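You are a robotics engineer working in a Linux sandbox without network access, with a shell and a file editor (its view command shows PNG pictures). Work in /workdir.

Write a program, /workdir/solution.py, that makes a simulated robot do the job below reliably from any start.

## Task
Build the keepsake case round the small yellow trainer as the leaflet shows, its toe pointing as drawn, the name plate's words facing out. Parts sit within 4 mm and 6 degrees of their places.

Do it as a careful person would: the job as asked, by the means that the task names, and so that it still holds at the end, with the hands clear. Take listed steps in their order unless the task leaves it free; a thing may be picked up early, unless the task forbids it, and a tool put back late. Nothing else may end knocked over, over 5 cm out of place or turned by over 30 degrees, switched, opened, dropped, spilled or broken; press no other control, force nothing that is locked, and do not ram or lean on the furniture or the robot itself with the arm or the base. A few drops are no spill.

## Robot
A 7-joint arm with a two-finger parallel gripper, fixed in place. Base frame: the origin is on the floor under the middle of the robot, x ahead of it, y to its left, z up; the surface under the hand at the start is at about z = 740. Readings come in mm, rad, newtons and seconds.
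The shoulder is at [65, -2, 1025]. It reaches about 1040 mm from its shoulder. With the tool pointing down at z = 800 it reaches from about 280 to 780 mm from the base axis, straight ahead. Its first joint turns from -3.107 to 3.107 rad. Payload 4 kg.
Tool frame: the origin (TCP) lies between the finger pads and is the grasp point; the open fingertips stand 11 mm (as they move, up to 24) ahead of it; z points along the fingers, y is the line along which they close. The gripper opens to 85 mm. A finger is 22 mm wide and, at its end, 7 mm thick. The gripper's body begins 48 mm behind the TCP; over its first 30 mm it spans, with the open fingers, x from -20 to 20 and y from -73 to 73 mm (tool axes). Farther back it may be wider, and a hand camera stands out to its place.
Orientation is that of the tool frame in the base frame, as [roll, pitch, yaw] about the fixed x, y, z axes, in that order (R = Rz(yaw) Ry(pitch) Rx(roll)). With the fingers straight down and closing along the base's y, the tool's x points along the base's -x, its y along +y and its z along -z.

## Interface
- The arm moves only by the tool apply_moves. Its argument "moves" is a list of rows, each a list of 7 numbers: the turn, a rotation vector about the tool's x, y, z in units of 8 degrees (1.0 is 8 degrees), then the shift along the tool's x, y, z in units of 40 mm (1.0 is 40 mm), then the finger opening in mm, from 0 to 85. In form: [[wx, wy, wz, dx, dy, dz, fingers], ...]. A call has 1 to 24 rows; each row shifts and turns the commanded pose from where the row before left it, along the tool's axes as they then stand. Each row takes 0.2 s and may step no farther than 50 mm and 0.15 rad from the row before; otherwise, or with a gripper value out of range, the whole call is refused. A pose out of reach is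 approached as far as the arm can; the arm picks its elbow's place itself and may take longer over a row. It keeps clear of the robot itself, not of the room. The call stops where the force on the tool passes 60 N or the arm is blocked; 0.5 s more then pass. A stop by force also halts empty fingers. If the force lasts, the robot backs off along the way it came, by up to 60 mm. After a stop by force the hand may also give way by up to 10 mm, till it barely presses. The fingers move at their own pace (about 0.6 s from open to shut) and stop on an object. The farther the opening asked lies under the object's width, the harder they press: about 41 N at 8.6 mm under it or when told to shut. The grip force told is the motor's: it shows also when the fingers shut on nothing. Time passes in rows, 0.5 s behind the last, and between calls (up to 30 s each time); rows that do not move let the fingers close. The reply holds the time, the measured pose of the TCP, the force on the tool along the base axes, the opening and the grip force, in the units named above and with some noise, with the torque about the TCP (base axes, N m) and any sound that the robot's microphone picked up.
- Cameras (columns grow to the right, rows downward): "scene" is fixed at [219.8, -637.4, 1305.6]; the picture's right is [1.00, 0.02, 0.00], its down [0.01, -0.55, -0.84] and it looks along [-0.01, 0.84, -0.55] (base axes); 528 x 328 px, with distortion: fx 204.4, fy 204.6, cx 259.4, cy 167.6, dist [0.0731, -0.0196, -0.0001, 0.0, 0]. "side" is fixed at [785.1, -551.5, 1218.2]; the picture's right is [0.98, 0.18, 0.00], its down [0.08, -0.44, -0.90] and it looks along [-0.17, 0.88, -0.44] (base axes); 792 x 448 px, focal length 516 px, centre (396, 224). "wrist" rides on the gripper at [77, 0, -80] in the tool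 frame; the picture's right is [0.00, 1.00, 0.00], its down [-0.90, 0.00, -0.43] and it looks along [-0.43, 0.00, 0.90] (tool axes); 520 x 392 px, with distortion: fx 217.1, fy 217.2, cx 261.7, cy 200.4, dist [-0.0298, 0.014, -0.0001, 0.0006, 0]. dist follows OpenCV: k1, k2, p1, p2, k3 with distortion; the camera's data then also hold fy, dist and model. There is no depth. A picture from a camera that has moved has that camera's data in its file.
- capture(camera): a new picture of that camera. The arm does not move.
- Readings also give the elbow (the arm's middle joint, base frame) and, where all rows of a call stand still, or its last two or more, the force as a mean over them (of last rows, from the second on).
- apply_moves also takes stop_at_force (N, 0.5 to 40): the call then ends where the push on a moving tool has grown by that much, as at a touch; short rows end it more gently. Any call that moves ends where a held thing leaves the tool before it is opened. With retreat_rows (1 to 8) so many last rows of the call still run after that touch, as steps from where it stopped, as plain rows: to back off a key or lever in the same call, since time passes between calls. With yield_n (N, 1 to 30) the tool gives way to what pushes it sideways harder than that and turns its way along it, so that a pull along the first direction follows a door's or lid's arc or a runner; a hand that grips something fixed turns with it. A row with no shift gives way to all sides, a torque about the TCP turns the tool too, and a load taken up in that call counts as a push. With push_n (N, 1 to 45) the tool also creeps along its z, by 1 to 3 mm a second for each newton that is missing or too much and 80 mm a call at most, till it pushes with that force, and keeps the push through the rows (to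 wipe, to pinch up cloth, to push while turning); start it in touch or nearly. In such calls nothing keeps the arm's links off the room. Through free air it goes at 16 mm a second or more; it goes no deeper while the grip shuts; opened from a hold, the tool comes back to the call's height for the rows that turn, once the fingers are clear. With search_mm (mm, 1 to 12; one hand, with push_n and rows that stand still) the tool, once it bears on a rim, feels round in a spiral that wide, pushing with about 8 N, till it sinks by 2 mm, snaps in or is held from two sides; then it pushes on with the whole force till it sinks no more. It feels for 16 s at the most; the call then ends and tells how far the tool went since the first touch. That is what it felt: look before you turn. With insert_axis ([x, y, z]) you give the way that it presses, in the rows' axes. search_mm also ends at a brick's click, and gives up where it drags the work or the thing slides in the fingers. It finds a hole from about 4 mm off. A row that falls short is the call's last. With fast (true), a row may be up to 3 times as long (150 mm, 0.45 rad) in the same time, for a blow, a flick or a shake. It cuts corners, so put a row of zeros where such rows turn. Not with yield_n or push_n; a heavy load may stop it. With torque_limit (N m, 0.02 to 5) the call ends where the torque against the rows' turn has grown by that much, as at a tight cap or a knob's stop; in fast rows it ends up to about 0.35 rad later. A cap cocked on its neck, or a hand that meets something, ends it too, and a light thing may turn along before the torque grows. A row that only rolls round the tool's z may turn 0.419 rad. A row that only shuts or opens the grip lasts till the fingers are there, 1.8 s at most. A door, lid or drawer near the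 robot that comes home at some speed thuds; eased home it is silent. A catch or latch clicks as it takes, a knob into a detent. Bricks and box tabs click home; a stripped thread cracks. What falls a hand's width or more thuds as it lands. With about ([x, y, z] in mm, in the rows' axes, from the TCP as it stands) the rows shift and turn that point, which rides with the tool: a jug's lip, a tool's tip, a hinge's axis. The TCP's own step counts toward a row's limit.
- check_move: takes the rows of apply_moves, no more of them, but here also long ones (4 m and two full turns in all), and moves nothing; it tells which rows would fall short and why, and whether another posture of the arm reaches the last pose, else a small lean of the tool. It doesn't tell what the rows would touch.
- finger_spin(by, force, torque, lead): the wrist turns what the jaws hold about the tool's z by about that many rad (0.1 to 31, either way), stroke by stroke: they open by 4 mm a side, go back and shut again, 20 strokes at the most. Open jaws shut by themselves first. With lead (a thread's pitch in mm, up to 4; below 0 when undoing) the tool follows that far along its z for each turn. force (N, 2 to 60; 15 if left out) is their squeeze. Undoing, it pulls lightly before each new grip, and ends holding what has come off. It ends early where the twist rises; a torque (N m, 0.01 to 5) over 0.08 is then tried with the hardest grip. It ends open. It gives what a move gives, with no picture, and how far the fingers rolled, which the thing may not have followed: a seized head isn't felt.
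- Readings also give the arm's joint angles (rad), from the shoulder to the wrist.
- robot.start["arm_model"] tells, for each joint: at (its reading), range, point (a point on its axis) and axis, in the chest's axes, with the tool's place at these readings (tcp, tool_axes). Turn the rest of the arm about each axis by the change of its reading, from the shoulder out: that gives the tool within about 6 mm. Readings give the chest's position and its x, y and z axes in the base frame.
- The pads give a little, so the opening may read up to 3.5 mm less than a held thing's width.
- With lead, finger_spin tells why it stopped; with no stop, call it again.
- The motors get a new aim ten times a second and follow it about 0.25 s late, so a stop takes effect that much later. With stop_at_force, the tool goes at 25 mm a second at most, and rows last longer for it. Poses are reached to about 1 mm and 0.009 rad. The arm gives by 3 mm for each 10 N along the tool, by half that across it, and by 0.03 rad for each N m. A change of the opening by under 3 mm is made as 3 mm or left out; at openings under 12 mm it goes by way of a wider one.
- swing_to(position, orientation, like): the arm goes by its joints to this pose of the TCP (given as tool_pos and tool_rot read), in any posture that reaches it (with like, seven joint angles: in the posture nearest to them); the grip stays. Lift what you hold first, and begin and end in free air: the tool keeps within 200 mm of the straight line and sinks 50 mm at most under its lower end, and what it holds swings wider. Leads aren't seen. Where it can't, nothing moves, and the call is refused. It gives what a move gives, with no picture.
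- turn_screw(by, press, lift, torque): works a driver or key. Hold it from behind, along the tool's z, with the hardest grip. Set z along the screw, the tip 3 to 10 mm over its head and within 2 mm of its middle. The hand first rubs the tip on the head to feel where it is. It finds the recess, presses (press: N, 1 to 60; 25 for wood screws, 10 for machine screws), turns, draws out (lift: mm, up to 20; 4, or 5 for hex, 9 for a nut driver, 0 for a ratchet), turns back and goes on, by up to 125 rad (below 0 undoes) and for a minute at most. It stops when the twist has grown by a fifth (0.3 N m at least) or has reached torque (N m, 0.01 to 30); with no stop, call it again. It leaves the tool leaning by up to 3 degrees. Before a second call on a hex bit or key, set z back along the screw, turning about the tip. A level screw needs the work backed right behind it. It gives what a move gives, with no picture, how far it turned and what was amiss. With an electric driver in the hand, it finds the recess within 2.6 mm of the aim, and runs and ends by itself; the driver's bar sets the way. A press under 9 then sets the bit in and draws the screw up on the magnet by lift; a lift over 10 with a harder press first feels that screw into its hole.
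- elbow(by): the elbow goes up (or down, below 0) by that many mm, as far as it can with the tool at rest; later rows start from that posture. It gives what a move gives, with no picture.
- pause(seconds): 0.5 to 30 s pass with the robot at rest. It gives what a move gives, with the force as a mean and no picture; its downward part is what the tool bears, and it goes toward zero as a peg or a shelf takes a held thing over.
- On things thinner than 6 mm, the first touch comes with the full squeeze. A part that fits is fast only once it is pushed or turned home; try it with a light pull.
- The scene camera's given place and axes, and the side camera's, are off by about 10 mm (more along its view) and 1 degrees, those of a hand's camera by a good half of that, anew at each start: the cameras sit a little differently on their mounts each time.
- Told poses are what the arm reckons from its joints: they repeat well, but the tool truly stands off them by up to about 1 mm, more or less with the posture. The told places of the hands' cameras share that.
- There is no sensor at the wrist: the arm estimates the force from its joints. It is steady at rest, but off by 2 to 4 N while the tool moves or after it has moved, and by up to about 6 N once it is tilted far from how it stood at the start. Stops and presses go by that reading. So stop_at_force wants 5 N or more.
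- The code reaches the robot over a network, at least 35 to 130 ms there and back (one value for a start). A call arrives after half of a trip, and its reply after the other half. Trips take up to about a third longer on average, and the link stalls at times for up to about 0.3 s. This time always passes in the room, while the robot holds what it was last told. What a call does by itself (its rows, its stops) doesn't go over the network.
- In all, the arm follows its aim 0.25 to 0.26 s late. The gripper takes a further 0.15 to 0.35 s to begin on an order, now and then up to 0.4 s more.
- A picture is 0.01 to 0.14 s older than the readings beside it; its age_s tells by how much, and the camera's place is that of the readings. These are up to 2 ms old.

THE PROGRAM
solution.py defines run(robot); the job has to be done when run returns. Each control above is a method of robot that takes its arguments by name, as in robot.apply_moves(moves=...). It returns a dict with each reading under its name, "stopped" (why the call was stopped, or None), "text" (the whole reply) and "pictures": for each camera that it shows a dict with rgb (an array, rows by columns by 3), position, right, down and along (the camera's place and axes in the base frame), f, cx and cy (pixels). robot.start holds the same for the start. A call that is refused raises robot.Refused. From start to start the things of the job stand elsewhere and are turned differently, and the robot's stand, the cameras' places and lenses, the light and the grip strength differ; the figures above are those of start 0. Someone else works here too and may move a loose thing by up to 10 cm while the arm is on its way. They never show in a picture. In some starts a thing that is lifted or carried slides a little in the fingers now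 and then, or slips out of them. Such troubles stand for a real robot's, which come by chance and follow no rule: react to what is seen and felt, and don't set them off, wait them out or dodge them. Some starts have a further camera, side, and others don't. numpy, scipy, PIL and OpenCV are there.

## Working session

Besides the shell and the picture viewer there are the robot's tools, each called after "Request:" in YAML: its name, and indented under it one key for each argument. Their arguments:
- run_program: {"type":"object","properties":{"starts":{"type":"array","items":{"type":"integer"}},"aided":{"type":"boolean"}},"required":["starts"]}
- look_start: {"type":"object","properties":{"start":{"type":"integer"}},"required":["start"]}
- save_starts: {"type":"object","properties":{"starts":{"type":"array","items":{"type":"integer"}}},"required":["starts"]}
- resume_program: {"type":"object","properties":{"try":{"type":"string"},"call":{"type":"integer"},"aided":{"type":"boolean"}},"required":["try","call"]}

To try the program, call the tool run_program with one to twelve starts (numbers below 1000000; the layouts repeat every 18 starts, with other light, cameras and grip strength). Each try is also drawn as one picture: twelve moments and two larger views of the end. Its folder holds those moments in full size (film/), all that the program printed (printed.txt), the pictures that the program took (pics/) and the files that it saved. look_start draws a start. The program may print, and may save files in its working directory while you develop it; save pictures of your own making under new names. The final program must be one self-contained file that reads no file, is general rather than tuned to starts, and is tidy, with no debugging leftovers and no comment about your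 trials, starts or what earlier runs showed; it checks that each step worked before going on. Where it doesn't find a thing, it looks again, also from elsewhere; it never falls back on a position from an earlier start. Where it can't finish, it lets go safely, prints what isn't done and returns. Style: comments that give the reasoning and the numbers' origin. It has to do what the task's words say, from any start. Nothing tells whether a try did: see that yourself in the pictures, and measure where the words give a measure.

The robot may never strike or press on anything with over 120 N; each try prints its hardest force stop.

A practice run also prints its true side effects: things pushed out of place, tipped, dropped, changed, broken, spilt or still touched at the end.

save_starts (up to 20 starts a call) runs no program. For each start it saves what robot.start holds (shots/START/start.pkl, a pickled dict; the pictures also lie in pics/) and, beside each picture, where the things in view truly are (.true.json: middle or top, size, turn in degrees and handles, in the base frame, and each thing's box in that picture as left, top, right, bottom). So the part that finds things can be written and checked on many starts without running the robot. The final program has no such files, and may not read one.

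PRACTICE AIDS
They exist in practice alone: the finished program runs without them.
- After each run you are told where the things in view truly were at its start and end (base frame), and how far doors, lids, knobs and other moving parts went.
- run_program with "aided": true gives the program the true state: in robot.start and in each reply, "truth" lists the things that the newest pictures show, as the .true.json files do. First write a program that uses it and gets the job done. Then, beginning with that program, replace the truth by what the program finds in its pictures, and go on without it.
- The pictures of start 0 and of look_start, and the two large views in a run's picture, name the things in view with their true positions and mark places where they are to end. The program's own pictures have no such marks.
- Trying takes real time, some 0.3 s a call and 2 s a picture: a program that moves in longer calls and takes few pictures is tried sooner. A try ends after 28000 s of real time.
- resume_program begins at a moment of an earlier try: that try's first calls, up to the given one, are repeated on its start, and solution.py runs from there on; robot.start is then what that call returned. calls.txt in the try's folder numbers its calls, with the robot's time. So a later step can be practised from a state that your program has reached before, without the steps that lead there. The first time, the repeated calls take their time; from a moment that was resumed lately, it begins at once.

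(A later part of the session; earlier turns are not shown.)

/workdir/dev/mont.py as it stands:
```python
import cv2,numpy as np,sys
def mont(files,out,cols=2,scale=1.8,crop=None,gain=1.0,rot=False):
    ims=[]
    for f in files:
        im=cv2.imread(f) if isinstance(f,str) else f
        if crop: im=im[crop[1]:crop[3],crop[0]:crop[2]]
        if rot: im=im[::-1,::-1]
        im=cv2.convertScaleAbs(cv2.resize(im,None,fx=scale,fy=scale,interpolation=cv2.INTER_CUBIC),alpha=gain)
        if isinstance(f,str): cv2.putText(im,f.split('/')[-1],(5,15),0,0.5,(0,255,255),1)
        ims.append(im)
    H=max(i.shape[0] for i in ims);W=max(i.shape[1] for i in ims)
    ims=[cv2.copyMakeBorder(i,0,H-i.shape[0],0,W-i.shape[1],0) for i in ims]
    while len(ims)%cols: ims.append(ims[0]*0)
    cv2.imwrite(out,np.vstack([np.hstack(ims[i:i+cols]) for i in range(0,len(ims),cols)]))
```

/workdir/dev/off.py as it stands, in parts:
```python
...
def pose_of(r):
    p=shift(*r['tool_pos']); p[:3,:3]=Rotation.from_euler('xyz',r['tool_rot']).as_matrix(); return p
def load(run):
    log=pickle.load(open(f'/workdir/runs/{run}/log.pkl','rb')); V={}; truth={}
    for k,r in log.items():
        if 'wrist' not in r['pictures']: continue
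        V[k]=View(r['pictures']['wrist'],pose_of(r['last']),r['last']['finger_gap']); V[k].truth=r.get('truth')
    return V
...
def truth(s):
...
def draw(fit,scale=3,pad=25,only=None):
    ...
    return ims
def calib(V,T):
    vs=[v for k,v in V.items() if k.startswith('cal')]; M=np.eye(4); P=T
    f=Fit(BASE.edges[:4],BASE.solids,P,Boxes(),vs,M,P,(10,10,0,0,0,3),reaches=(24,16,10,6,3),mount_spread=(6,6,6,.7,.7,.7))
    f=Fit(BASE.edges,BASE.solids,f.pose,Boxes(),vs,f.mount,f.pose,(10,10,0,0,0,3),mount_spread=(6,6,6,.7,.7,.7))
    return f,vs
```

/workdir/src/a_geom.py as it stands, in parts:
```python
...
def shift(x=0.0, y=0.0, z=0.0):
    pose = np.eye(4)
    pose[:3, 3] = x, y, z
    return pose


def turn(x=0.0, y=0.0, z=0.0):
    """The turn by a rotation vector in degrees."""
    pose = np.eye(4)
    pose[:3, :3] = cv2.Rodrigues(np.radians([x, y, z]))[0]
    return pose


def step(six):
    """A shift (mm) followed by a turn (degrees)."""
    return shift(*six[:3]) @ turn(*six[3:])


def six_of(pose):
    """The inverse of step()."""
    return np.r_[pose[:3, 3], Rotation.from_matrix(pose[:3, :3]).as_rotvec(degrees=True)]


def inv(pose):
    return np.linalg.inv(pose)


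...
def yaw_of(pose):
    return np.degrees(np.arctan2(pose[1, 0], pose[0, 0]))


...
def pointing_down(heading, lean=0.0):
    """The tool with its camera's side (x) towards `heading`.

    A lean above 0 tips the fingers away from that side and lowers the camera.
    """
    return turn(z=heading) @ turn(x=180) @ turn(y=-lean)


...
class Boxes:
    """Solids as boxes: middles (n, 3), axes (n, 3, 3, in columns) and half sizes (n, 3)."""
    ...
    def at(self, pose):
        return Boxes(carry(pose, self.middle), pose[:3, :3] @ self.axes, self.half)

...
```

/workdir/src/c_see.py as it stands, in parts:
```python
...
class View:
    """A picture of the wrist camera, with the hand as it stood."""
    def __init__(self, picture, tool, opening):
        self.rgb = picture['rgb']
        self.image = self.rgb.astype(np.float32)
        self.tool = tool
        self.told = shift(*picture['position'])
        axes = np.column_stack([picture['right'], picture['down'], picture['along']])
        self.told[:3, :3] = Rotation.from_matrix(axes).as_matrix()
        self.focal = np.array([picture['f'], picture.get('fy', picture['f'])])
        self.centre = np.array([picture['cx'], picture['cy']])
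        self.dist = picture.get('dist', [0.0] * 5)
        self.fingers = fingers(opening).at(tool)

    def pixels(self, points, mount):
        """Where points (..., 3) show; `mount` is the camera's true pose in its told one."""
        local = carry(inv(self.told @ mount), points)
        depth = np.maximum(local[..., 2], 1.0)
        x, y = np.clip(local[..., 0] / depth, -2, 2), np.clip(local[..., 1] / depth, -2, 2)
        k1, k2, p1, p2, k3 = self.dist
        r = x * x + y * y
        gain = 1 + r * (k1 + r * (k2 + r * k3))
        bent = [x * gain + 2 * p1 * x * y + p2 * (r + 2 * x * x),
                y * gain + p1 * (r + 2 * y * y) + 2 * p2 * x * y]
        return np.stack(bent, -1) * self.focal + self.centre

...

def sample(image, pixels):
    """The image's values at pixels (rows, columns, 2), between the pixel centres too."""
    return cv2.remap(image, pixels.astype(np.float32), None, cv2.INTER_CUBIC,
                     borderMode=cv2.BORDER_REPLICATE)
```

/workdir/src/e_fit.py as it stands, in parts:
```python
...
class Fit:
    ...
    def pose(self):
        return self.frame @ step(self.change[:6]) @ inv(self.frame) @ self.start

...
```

View /tmp/a.png

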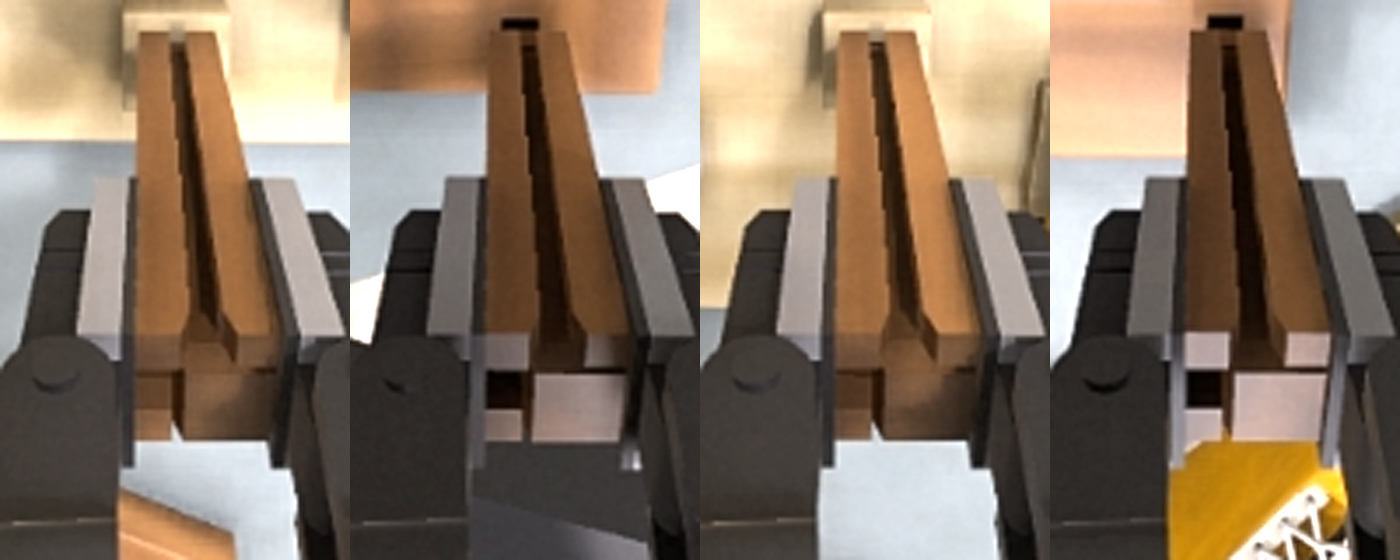

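```bash
cd /workdir && cat > /tmp/t.py <<'E'
exec(open('/workdir/dev/off.py').read())
from scipy.optimize import least_squares
Ms=pickle.load(open('dev/Ms2.pkl','rb'))
for s in (2,5,9,13):
    V=load(f'009_start{s}'); vs=list(V.values()); C0=inv(vs[0].tool)@vs[0].told; O=shift(500,250,900)
    def res(x): return np.array([six_of(inv(O@step(x[:6])@inv(O)@v.tool@C0@step(x[6:]))@v.told) for v in vs])
    r=least_squares(lambda x:np.r_[(res(x)*[1,1,1,4,4,4]).ravel(),x*.01],np.zeros(12),diff_step=None,x_scale=1); R=res(r.x)
    print(s,'A',r.x[:6],'rms',R.std(0),'max',abs(R).max(0))
    T=truth(s); oth=WALL.solids.at(T['wall'])+TRAINER.solids.at(T['shoe'])+POST.solids.at(T['posts'][0])+POST.solids.at(T['posts'][1])
    for mode in ('cam','tool'):
        M,P=Ms[s]
        if mode=='tool':
            for v in vs: v.told=v.tool@C0
        f=Fit(BASE.edges,BASE.solids,P,oth,vs,M,P,(10,10,0,0,0,3),mount_spread=(6,6,6,.7,.7,.7),reaches=(6,4,3,2,1.5,1.5))
        E=np.array([Fit(BASE.edges,BASE.solids,f.pose,oth,[v],f.mount,f.pose,(2,2,1,0,0,1)).change[[0,1,2,5]] for k,v in V.items() if k.startswith(('cal','survey','rack0','board0'))])
        print('    ',mode,'rms',E.std(0),'sup %.3f'%f.support,'base err',six_of(inv(T['base'])@f.pose)[[0,1,5]])
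E
python /tmp/t.py
```

```text
2 A [ 0.26  0.83 -0.36 -0.07  0.03  0.01] rms [0.13 0.2  0.2  0.04 0.05 0.05] max [0.27 0.42 0.4  0.1  0.08 0.09]
     cam rms [0.17 0.13 0.35 0.04] sup 0.963 base err [ 0.36 -0.69 -0.21]
     tool rms [0.3  0.18 0.41 0.07] sup 0.952 base err [-0.04 -0.77 -0.21]
5 A [ 0.42  1.37  0.2   0.03 -0.06 -0.  ] rms [0.15 0.26 0.21 0.04 0.04 0.04] max [0.37 0.72 0.54 0.09 0.08 0.1 ]
     cam rms [0.23 0.23 0.44 0.04] sup 0.966 base err [ 0.12 -2.37  0.35]
     tool rms [0.22 0.34 0.33 0.03] sup 0.969 base err [-0.12 -0.63  0.32]
9 A [-0.34  1.09 -0.1   0.03  0.   -0.01] rms [0.13 0.23 0.22 0.04 0.03 0.04] max [0.27 0.51 0.77 0.08 0.07 0.08]
     cam rms [0.18 0.26 0.36 0.04] sup 0.958 base err [-0.82 -1.23 -0.03]
     tool rms [0.24 0.35 0.42 0.07] sup 0.958 base err [-0.17 -0.19 -0.  ]
13 A [ 0.95 -0.02  0.04  0.04 -0.01 -0.  ] rms [0.19 0.15 0.23 0.04 0.04 0.03] max [0.56 0.38 0.43 0.08 0.07 0.06]
     cam rms [0.23 0.28 0.19 0.04] sup 0.962 base err [0.65 1.33 0.01]
     tool rms [0.22 0.31 0.28 0.05] sup 0.971 base err [ 0.22  0.53 -0.02]
```

```bash
cd /workdir && python - <<'E'
s=open('src/c_see.py').read()
s=s.replace('''        self.told = shift(*picture['position'])
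        axes = np.column_stack([picture['right'], picture['down'], picture['along']])
        self.told[:3, :3] = Rotation.from_matrix(axes).as_matrix()
''','')
s=s.replace("`mount` is the camera's true pose in its told one.","`mount` is the camera's pose in the tool frame.").replace('self.told','self.tool')
s=s.replace('''def sample(image''','''def told_mount(picture, tool):
    """The wrist camera's pose in the tool frame as told, which is off by up to some 12 mm."""
    camera = shift(*picture['position'])
    axes = np.column_stack([picture['right'], picture['down'], picture['along']])
    camera[:3, :3] = Rotation.from_matrix(axes).as_matrix()
    return inv(tool) @ camera


def sample(image''')
open('src/c_see.py','w').write(s)
s=open('dev/off.py').read()
i=s.index('def calib')
s=s[:i]+'''def calib(V,T,keys=('cal','survey'),M=None,oth=Boxes()):
    vs=[v for k,v in V.items() if k.startswith(keys)]; M=M0 if M is None else M
    f=Fit(BASE.edges[:4],BASE.solids,T,oth,vs,M,T,(10,10,0,0,0,3),reaches=(24,16,10,6,3),mount_spread=(6,6,6,.7,.7,.7))
    f=Fit(BASE.edges,BASE.solids,f.pose,oth,vs,f.mount,f.pose,(10,10,0,0,0,3),mount_spread=(6,6,6,.7,.7,.7))
    return f,vs
_s=pickle.load(open('/workdir/shots/1/start.pkl','rb')); M0=told_mount(_s['pictures']['wrist'],pose_of(_s))
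'''
open('dev/off.py','w').write(s)
E
cat > /tmp/t.py <<'E'
exec(open('/workdir/dev/off.py').read())
Ms={}
for s in (2,5,8,9,11,13):
    f,_=calib(load(f'009_start{s}'),truth(s)['base']); Ms[s]=(f.mount,f.pose)
V={}
for r in('003','004'):
    log=pickle.load(open(f'runs/{r}_start1/log.pkl','rb'))
    for k,x in log.items():
        if 'last' in x and 'wrist' in x['pictures']: V[r+k]=View(x['pictures']['wrist'],pose_of(x['last']),85)
V.update({k:v for k,v in load('011_start1').items() if k.endswith('_pre') and k[:4] in('wall','post')})
print(list(V))
f,_=calib(V,truth(1)['base'],keys=('',),oth=WALL.solids.at(truth(1)['wall'])); Ms[1]=(f.mount,f.pose); M=f.mount; print(f.pose[:3,3],yaw_of(f.pose),M[:3,3],f.support,f.doubt[6:])
pickle.dump(Ms,open('dev/Ms2.pkl','wb'))
V=load('011_start1'); v=V['shoe_hover']; G=shift(-77,0,68)@pointing_down(-90); P=v.tool@inv(G); R=[]
rng=np.random.default_rng(0)
for i in range(150):
    P1=v.tool@step(rng.normal(size=6)*[2,3,2,5,3,5])@inv(G)
    f=Fit(TRAINER.edges,TRAINER.solids,P1,Boxes(),[v],M,v.tool,(5,5,5,5,5,5),reaches=(8,6,4,3,2,1.5)); R.append((f.support,i,f))
R.sort(reverse=True)
for sup,i,f in R[:5]: print('%.2f'%sup,six_of(inv(v.tool)@f.pose@G),f.doubt[:6])
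ims=draw(R[0][2],scale=3)
for n,sh,G in (('post1',POST,shift(z=-10)@pointing_down(0)),('post2',POST,shift(z=-10)@pointing_down(0)),('wall',WALL,shift(z=-12)@pointing_down(0)),('short1',SHORT_PANE,shift(z=-12)@pointing_down(0)),('plate',PLATE,shift(z=5)@pointing_down(-90,10)),('lid',LID,shift(z=6)@pointing_down(0,-20))):
    for k in ('grip','hover'):
        v=V[n+'_'+k]; P=v.tool@inv(G)
        f=Fit(sh.edges,sh.solids,P,Boxes(),[v],M,v.tool,(2,1,2,.1,2,.1),hunt=1)
        print(n,k,six_of(inv(v.tool)@f.pose@G),'sup %.2f %d'%(f.support,len(f.hits)))
ims+=draw(f,scale=2)
mont(ims,'/tmp/a.png',cols=2,scale=1)
E
python /tmp/t.py
```

```text
['wall_pre', 'post1_pre', 'post2_pre']
[447.82 222.93 760.  ] 21.102814441142815 [ 74.48  -1.01 -79.89] 0.9192546583850931 [3.34 1.49 1.27 0.19 0.21 0.41]
0.72 [-0.36  6.6   0.42  4.2   2.62  3.88] [0.42 0.17 0.44 0.2  0.2  0.2 ]
0.70 [ 0.53  6.73 -0.34  3.62  2.29  3.16] [0.43 0.17 0.44 0.19 0.2  0.21]
0.67 [-3.16  6.99  4.55  7.78  3.58  6.31] [0.41 0.17 0.43 0.19 0.22 0.19]
0.67 [ 0.59  6.79 -0.26  3.68  2.24  3.09] [0.42 0.17 0.44 0.19 0.2  0.21]
0.66 [-0.13  6.17  0.68 -0.36  4.52 -0.09] [0.54 0.25 0.58 0.24 0.27 0.2 ]
post1 grip [ 2.47 -1.59 -0.88  0.11  0.34 -0.  ] sup 0.58 93
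post1 hover [ 2.33 -1.57 -0.85  0.06 -0.45 -0.  ] sup 0.44 89
post2 grip [ 2.67 -1.57 -0.93  0.14  0.34 -0.  ] sup 0.64 86
post2 hover [ 1.46 -1.77 -0.11 -0.01  0.98  0.  ] sup 0.51 90
wall grip [ 0.61  0.13 -0.6   0.03  1.48 -0.05] sup 0.36 66
wall hover [-0.6  -0.03 -1.22  0.07 -1.77 -0.03] sup 0.32 76
short1 grip [ 1.2  -0.46  0.47 -0.05  0.78  0.01] sup 0.36 76
short1 hover [ 1.95  1.96  1.72 -0.15  1.55 -0.02] sup 0.39 69
plate grip [ 1.42  1.4   0.9  -0.06  1.96  0.06] sup 0.70 60
plate hover [ 1.4   1.05  0.81 -0.04  1.8   0.04] sup 0.71 59
lid grip [ 1.6  -0.71  2.52 -0.01  1.23  0.02] sup 0.43 70
lid hover [ 2.34 -0.27  1.02 -0.02  0.86  0.09] sup 0.41 68
```

View /tmp/a.png

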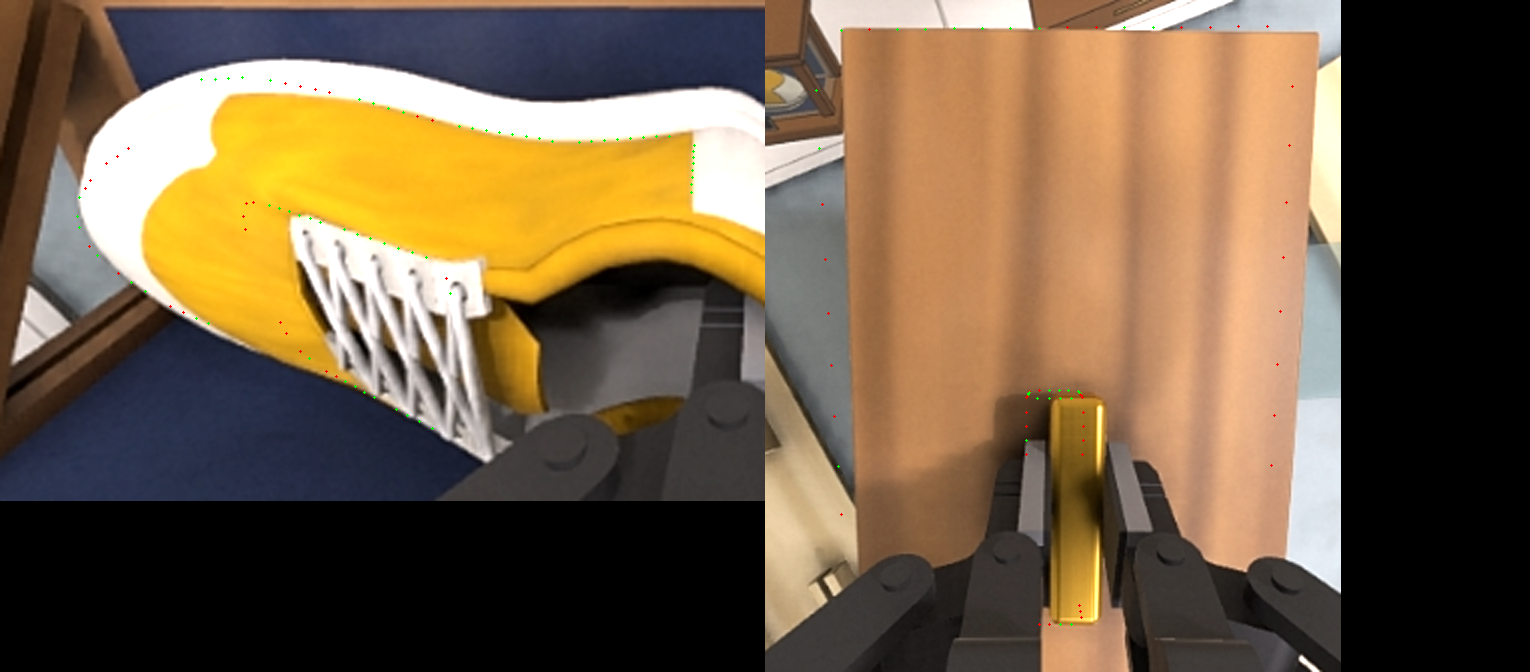

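```bash
cd /workdir && cat > /tmp/t.py <<'E'
exec(open('/workdir/dev/off.py').read())
Ms=pickle.load(open('dev/Ms2.pkl','rb'))
m=pickle.load(open('dev/m1.pkl','rb')); C=M0.copy(); C[:3,3]=76.85,0.1,-79.7; M=C@step(np.r_[m[:3],np.degrees(m[3:])])
Ms[1]=(M,shift(443.45,228.6,760)@turn(z=21.88)); pickle.dump(Ms,open('dev/Ms2.pkl','wb'))
V=load('011_start1'); v=V['shoe_hover']; G=shift(-77,0,68)@pointing_down(-90); P=v.tool@inv(G); R=[]
rng=np.random.default_rng(0)
for i in range(300):
    P1=v.tool@step(rng.normal(size=6)*[2,3,2,8,3,8])@inv(G)
    f=Fit(TRAINER.edges,TRAINER.solids,P1,Boxes(),[v],M,v.tool,(5,5,5,5,5,5),reaches=(8,6,4,3,2,1.5)); R.append((f.support,i,f))
R.sort(reverse=True)
for sup,i,f in R[:5]: print('%.2f'%sup,six_of(inv(v.tool)@f.pose@G),f.doubt[:6])
ims=draw(R[0][2],scale=3)
for n,sh,G in (('post1',POST,shift(z=-10)@pointing_down(0)),('post2',POST,shift(z=-10)@pointing_down(0)),('wall',WALL,shift(z=-12)@pointing_down(0)),('short1',SHORT_PANE,shift(z=-12)@pointing_down(0)),('plate',PLATE,shift(z=5)@pointing_down(-90,10)),('lid',LID,shift(z=6)@pointing_down(0,-20))):
    for k in ('grip','hover'):
        v=V[n+'_'+k]; P=v.tool@inv(G)
        f=Fit(sh.edges,sh.solids,P,Boxes(),[v],M,v.tool,(2,1,2,.1,2,.1),hunt=1)
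        print(n,k,six_of(inv(v.tool)@f.pose@G),'sup %.2f %d'%(f.support,len(f.hits)))
ims+=draw(f,scale=2)
mont(ims,'/tmp/a.png',cols=2,scale=1)
E
python /tmp/t.py
```

```text
0.72 [-12.93   0.38  15.67   4.29   9.98   1.69] [0.54 0.18 0.59 0.29 0.29 0.21]
0.72 [-12.65   0.14  14.65   3.14  10.24   1.1 ] [0.57 0.22 0.69 0.38 0.31 0.25]
0.71 [-3.78  1.07  0.45  3.96  2.55  3.39] [0.41 0.17 0.44 0.19 0.2  0.19]
0.70 [-3.79  1.08  0.47  3.97  2.55  3.38] [0.39 0.17 0.44 0.2  0.2  0.19]
0.69 [-2.83  1.37 -0.07  3.55  2.11  2.55] [0.42 0.18 0.44 0.2  0.19 0.21]
post1 grip [-0.33 -0.14 -1.11  0.22  0.14  0.02] sup 0.96 102
post1 hover [ 0.05 -0.15 -1.47  0.15  0.07  0.03] sup 0.95 102
post2 grip [ 0.38 -0.14 -1.64  0.21 -0.15  0.03] sup 0.94 102
post2 hover [ 0.17 -0.16 -1.47  0.11 -0.    0.02] sup 0.97 101
wall grip [-0.56  0.24  0.35  0.04  0.75  0.06] sup 0.85 60
wall hover [-0.53  0.22 -0.21  0.05  0.58  0.05] sup 0.71 59
short1 grip [ 0.88 -0.06 -0.52  0.11  0.55  0.05] sup 0.89 64
short1 hover [ 0.87 -0.02  0.69  0.05  1.47  0.01] sup 0.84 63
plate grip [ 0.7  -0.4  -1.53 -0.04 -0.06  0.06] sup 0.91 58
plate hover [-0.09 -0.11 -0.75 -0.01  0.3   0.01] sup 0.95 59
lid grip [-1.15  0.17  1.45 -0.04  0.55  0.15] sup 0.79 70
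lid hover [-0.76  0.16  0.96  0.    0.28  0.11] sup 0.76 70
```

View /tmp/a.png

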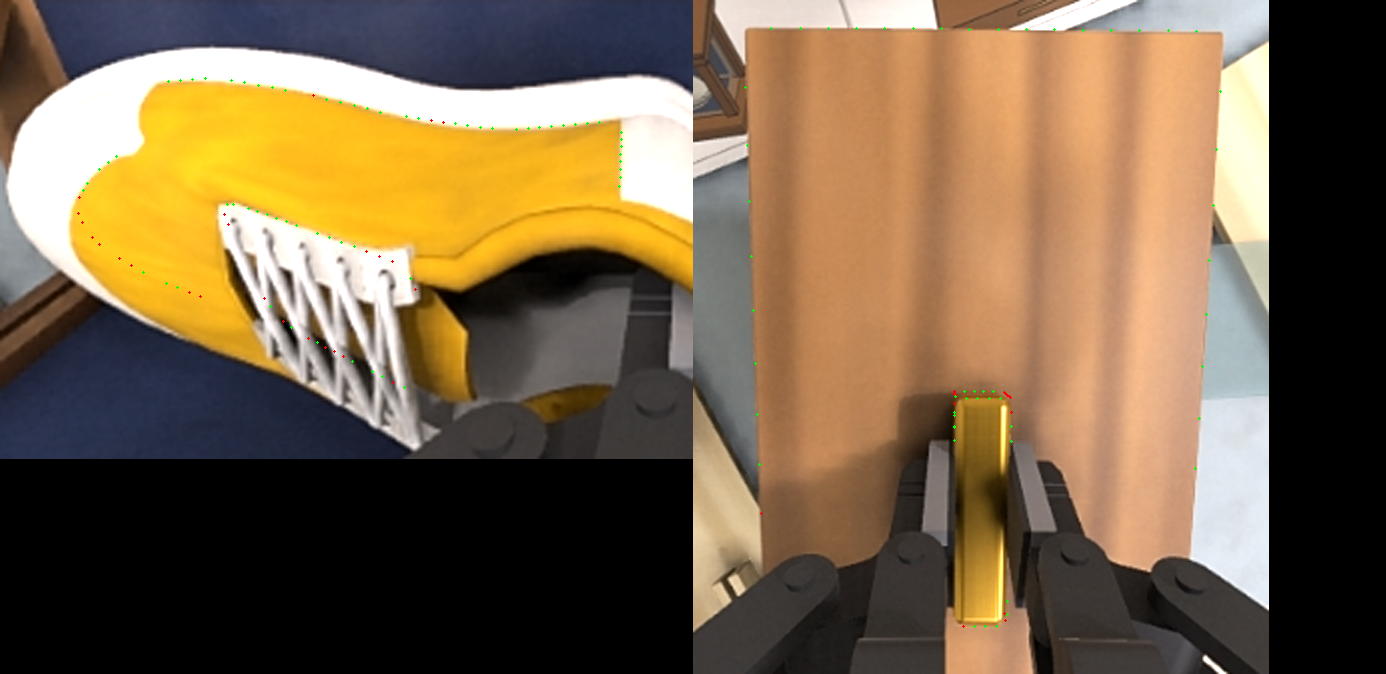

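```bash
cd /workdir && ls -la . src dev && cat src/a_geom.py src/b_arm.py
```

```text
.:
total 76
drwxr-xr-x  8 agent agent  4096 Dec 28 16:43 .
drwxr-xr-x 22 root  root   4096 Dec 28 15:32 ..
drwxr-xr-x  2 agent agent  4096 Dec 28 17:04 dev
drwxr-xr-x  2 agent agent  4096 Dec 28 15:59 pics
drwxr-xr-x 17 agent agent  4096 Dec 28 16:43 runs
drwxr-xr-x 20 agent agent  4096 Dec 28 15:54 shots
-rw-r--r--  1 agent agent 13264 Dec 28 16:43 solution.py
drwxr-xr-x  2 agent agent  4096 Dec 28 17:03 src
drwxr-xr-x  3 agent agent  4096 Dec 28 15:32 start0
-rw-r--r--  1 agent agent 23377 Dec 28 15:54 summary.txt

dev:
total 6644
drwxr-xr-x 2 agent agent    4096 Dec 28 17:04 .
drwxr-xr-x 8 agent agent    4096 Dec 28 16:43 ..
-rw-r--r-- 1 agent agent    2066 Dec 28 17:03 Ms.pkl
-rw-r--r-- 1 agent agent    2424 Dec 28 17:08 Ms2.pkl
-rw-r--r-- 1 agent agent     536 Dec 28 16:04 cal0.py
-rw-r--r-- 1 agent agent    2886 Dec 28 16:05 cal1.py
-rw-r--r-- 1 agent agent    2892 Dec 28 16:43 exp_mech.py
-rw-r--r-- 1 agent agent    1320 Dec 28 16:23 load5.py
-rw-r--r-- 1 agent agent     196 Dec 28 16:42 m1.pkl
-rw-r--r-- 1 agent agent     771 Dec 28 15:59 mont.py
-rw-r--r-- 1 agent agent    3205 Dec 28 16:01 motion.py
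-rw-r--r-- 1 agent agent    2855 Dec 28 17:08 off.py
-rw-r--r-- 1 agent agent    1494 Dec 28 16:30 shoe3d.py
-rw-r--r-- 1 agent agent 6741188 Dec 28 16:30 shoeC.pkl
-rw-r--r-- 1 agent agent     477 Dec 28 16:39 t.py
-rw-r--r-- 1 agent agent    2202 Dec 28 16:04 vis0.py

src:
total 44
drwxr-xr-x 2 agent agent 4096 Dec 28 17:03 .
drwxr-xr-x 8 agent agent 4096 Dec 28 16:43 ..
-rw-r--r-- 1 agent agent 4964 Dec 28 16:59 a_geom.py
-rw-r--r-- 1 agent agent 5560 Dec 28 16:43 b_arm.py
-rw-r--r-- 1 agent agent 2218 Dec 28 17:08 c_see.py
-rw-r--r-- 1 agent agent 3825 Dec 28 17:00 d_search.py
-rw-r--r-- 1 agent agent 6798 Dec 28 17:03 e_fit.py
-rw-r--r-- 1 agent agent 3885 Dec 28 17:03 f_things.py
"""Build the keepsake case round the trainer, in the leaflet's order.

Units are mm and degrees; a pose is a 4x4 matrix in the robot's base frame.
"""
import itertools

import cv2
import numpy as np
from scipy.spatial.transform import Rotation


class Trouble(Exception):
    """A step didn't work; the text says what was seen or felt."""


# --------------------------------------------------------------------------- poses

def shift(x=0.0, y=0.0, z=0.0):
    pose = np.eye(4)
    pose[:3, 3] = x, y, z
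    return pose


def turn(x=0.0, y=0.0, z=0.0):
    """The turn by a rotation vector in degrees."""
    pose = np.eye(4)
    pose[:3, :3] = cv2.Rodrigues(np.radians([x, y, z]))[0]
    return pose


def step(six):
    """A shift (mm) followed by a turn (degrees)."""
    return shift(*six[:3]) @ turn(*six[3:])


def six_of(pose):
    """The inverse of step()."""
    return np.r_[pose[:3, 3], Rotation.from_matrix(pose[:3, :3]).as_rotvec(degrees=True)]


def inv(pose):
    return np.linalg.inv(pose)


def carry(pose, points):
    return np.asarray(points, float) @ pose[:3, :3].T + pose[:3, 3]


def yaw_of(pose):
    return np.degrees(np.arctan2(pose[1, 0], pose[0, 0]))


def wrap(angle):
    return (angle + 180.0) % 360.0 - 180.0


def pointing_down(heading, lean=0.0):
    """The tool with its camera's side (x) towards `heading`.

    A lean above 0 tips the fingers away from that side and lowers the camera.
    """
    return turn(z=heading) @ turn(x=180) @ turn(y=-lean)


# --------------------------------------------------------------------------- boxes

class Boxes:
    """Solids as boxes: middles (n, 3), axes (n, 3, 3, in columns) and half sizes (n, 3)."""

    def __init__(self, middle=(), axes=(), half=()):
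        self.middle = np.reshape(middle, (-1, 3))
        self.axes = np.reshape(axes, (-1, 3, 3))
        self.half = np.reshape(half, (-1, 3))

    @staticmethod
    def of(*spans):
        """Boxes from (x0, x1, y0, y1, z0, z1)."""
        ends = np.array(spans, float).reshape(-1, 3, 2)
        return Boxes(ends.mean(2), [np.eye(3)] * len(ends), np.ptp(ends, axis=2) / 2)

    def at(self, pose):
        return Boxes(carry(pose, self.middle), pose[:3, :3] @ self.axes, self.half)

    def __add__(self, other):
        return Boxes(np.r_[self.middle, other.middle], np.r_[self.axes, other.axes],
                     np.r_[self.half, other.half])

    def gap(self, other, far=60.0):
        """The least gap to other boxes, up to `far`, by separating axes (never too wide)."""
        apart = other.middle[None] - self.middle[:, None]
        sizes = np.linalg.norm(self.half, axis=1)[:, None] + np.linalg.norm(other.half, axis=1)
        i, j = np.nonzero(np.linalg.norm(apart, axis=2) < sizes + far)
        if not len(i):
            return far
        a, b = self.axes[i].transpose(0, 2, 1), other.axes[j].transpose(0, 2, 1)
        ways = np.concatenate([a, b, np.cross(a[:, :, None], b[:, None]).reshape(-1, 9, 3)], 1)
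        length = np.linalg.norm(ways, axis=2)
        gaps = (np.abs(np.einsum('nwk,nk->nw', ways, apart[i, j]))
                - np.einsum('nwa,na->nw', np.abs(ways @ self.axes[i]), self.half[i])
                - np.einsum('nwa,na->nw', np.abs(ways @ other.axes[j]), other.half[j]))
        gaps = np.where(length > 1e-3, gaps / np.maximum(length, 1e-3), -np.inf)
        return min(far, gaps.max(1).min())

    def hide(self, eye, points, slack=0.7):
        """Which points lie behind a box, seen from `eye`; the boxes are shrunk by `slack`."""
        start = np.einsum('bk,bka->ba', eye - self.middle, self.axes)[:, None]
        way = np.einsum('pk,bka->bpa', points - eye, self.axes)
        way = np.where(np.abs(way) < 1e-9, 1e-9, way)
        half = np.maximum(self.half - slack, 0.2)[:, None]
        one, two = (-half - start) / way, (half - start) / way
        enter, leave = np.minimum(one, two).max(2), np.maximum(one, two).min(2)
        return ((enter < leave) & (enter < 1) & (leave > 0)).any(0)


def fingertip(opening):
    """How far the tips stand ahead of the TCP: 24 mm shut and 11 mm open, along an arc."""
    return 24.0 - 13.0 * (opening / 85.0) ** 2


def fingers(opening):
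    """The fingers, their links and the palm in the tool frame, measured in pictures of them."""
    tip, pad = fingertip(opening), opening / 2
    wide = max(62.0, pad + 31)
    spans = [(-20, 20, -wide, wide, -100, -48)]
    for side in (-1, 1):
        spans += [(-11, 11, side * pad, side * (pad + 7.5), tip - 20, tip),
                  (-11, 11, side * pad, side * (pad + 14), tip - 38, tip - 20),
                  (-20, 20, side * (pad + 3), side * (pad + 31), -62, tip - 38)]
    return Boxes.of(*spans)


def hand(opening):
    """The fingers with what is behind them: the wrist, its plug and the camera."""
    return fingers(opening) + Boxes.of((-42, 42, -42, 42, -350, -95), (-53, -28, -18, 18, -120, -80),
                                       (35, 98, -24, 24, -160, -80))


# --------------------------------------------------------------------------- the arm

class Arm:
    """Moves the tool, and keeps the commanded pose (`aim`) that rows are relative to."""

    # The wrist joint lies 309.5 mm behind the TCP, and the stretched arm holds it 735 mm from
    # the shoulder. The last joint ends at 3.05 rad; beyond 2.45 the arm starts to swing its elbow.
    WRIST, STRETCH, ROLL = 309.5, 728.0, 2.45

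    def __init__(self, robot):
        self.robot = robot
        self.reading = robot.start
        self.aim = self.pose
        self.opening = 85.0
        model = robot.start['arm_model']
        chest = np.array(robot.start['chest axes']).T
        self.rest = np.array(model['at'])
        self.points = np.array(model['point']) @ chest.T + robot.start['chest position']
        self.axes = np.array(model['axis']) @ chest.T
        self.axes /= np.linalg.norm(self.axes, axis=1)[:, None]
        self.rest_pose = self.pose
        self.rest_pose[:3, 3] = chest @ model['tcp'] + robot.start['chest position']
        self.shoulder = np.r_[self.points[0, :2], self.points[1, 2]]

    @property
    def pose(self):
        pose = shift(*self.reading['tool_pos'])
        pose[:3, :3] = Rotation.from_euler('xyz', self.reading['tool_rot']).as_matrix()
        return pose

    @property
    def gap(self):
        return self.reading['finger_gap']

    @property
    def force(self):
        return np.array(self.reading['wrist_force'])

    # ---- reach

    def bearing(self, point):
        return np.degrees(np.arctan2(point[1] - self.shoulder[1], point[0] - self.shoulder[0]))

    def spare_reach(self, pose):
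        """How much nearer than at full stretch the wrist is to the shoulder."""
        return self.STRETCH - np.linalg.norm(carry(pose, (0, 0, -self.WRIST)) - self.shoulder)

    def roll(self, pose):
        """About where the last joint stands (degrees) with the elbow upright."""
        heading = np.degrees(np.arctan2(pose[0, 1], -pose[1, 1]))
        return wrap(heading - self.bearing(carry(pose, (0, 0, -self.WRIST))))

    def forward(self, joints):
        """The tool's pose at these joint angles, and its Jacobian (in m and rad)."""
        moved, points, axes = np.eye(4), [], []
        for point, axis, angle in zip(self.points, self.axes, joints - self.rest):
            points.append(carry(moved, point))
            axes.append(moved[:3, :3] @ axis)
            moved = moved @ shift(*point) @ turn(*np.degrees(axis * angle)) @ shift(*-point)
        pose = moved @ self.rest_pose
        return pose, np.hstack([np.cross(axes, pose[:3, 3] - np.array(points)) / 1000, axes]).T

    def posture(self, pose):
        """Joint angles for a pose, the elbow swung aside only as far as the last joint needs."""
        roll, free, best = np.radians(self.roll(pose)), [0, 1, 3, 4, 5, 6], None
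        joints = np.array([np.radians(self.bearing(pose[:3, 3])), 0.7, 0, 1.3, 0, 1.15, roll])
        for swivel in (0.0, 0.3, 0.6, 0.9):
            joints[2] = -swivel * np.sign(roll)
            for _ in range(40):
                now, jacobian = self.forward(joints)
                miss = np.r_[(pose[:3, 3] - now[:3, 3]) / 1000,
                             cv2.Rodrigues(pose[:3, :3] @ now[:3, :3].T)[0].ravel()]
                if np.abs(miss).max() < 1e-3:
                    break
                jacobian = jacobian[:, free]
                change = jacobian.T @ np.linalg.solve(jacobian @ jacobian.T + 1e-4 * np.eye(6), miss)
                joints[free] += change * min(1.0, 0.3 / np.abs(change).max())
                joints[3] = max(joints[3], 0.1)
            if best is None or np.abs(miss).max() < 5e-3 and abs(joints[6]) < abs(best[6]):
                best = joints.copy()
            if abs(best[6]) < self.ROLL:
                break
        return best

    # ---- moves

    def swing(self, pose, joints=None):
        joints = self.posture(pose) if joints is None else joints
        try:
            self.reading = self.robot.swing_to(
                position=pose[:3, 3].tolist(), like=joints.tolist(),
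                orientation=Rotation.from_matrix(pose[:3, :3]).as_euler('xyz').tolist())
        except self.robot.Refused as refusal:
            raise Trouble(f'a swing was refused ({refusal})')
        self.aim = self.pose if self.reading['stopped'] else pose
        return self.reading['stopped']

    def line(self, pose, speed=100.0, **options):
        """Go straight to a pose at `speed` mm/s; returns why the move was stopped, if it was."""
        whole = six_of(inv(self.aim) @ pose)
        # A row lasts 0.2 s. Turns count as if at an arm of 170 mm, which is 3 mm a degree.
        length = max(np.linalg.norm(whole[:3]), 3 * np.linalg.norm(whole[3:]))
        count = max(1, int(np.ceil(length / (0.2 * speed))))
        rows = [[*(whole[3:] / count / 8).tolist(),
                 *(whole[:3] @ turn(*whole[3:] * k / count)[:3, :3] / count / 40).tolist(),
                 self.opening] for k in range(count)]
        for first in range(0, count, 24):
            self.reading = self.robot.apply_moves(moves=rows[first:first + 24], **options)
            if self.reading['stopped']:
                self.aim = self.pose
                return self.reading['stopped']
        self.aim = pose
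        return None

    def fingers(self, opening):
        self.opening = float(opening)
        self.reading = self.robot.apply_moves(moves=[[0, 0, 0, 0, 0, 0, self.opening]])

    def rest_a_moment(self):
        self.reading = self.robot.pause(seconds=0.5)
```

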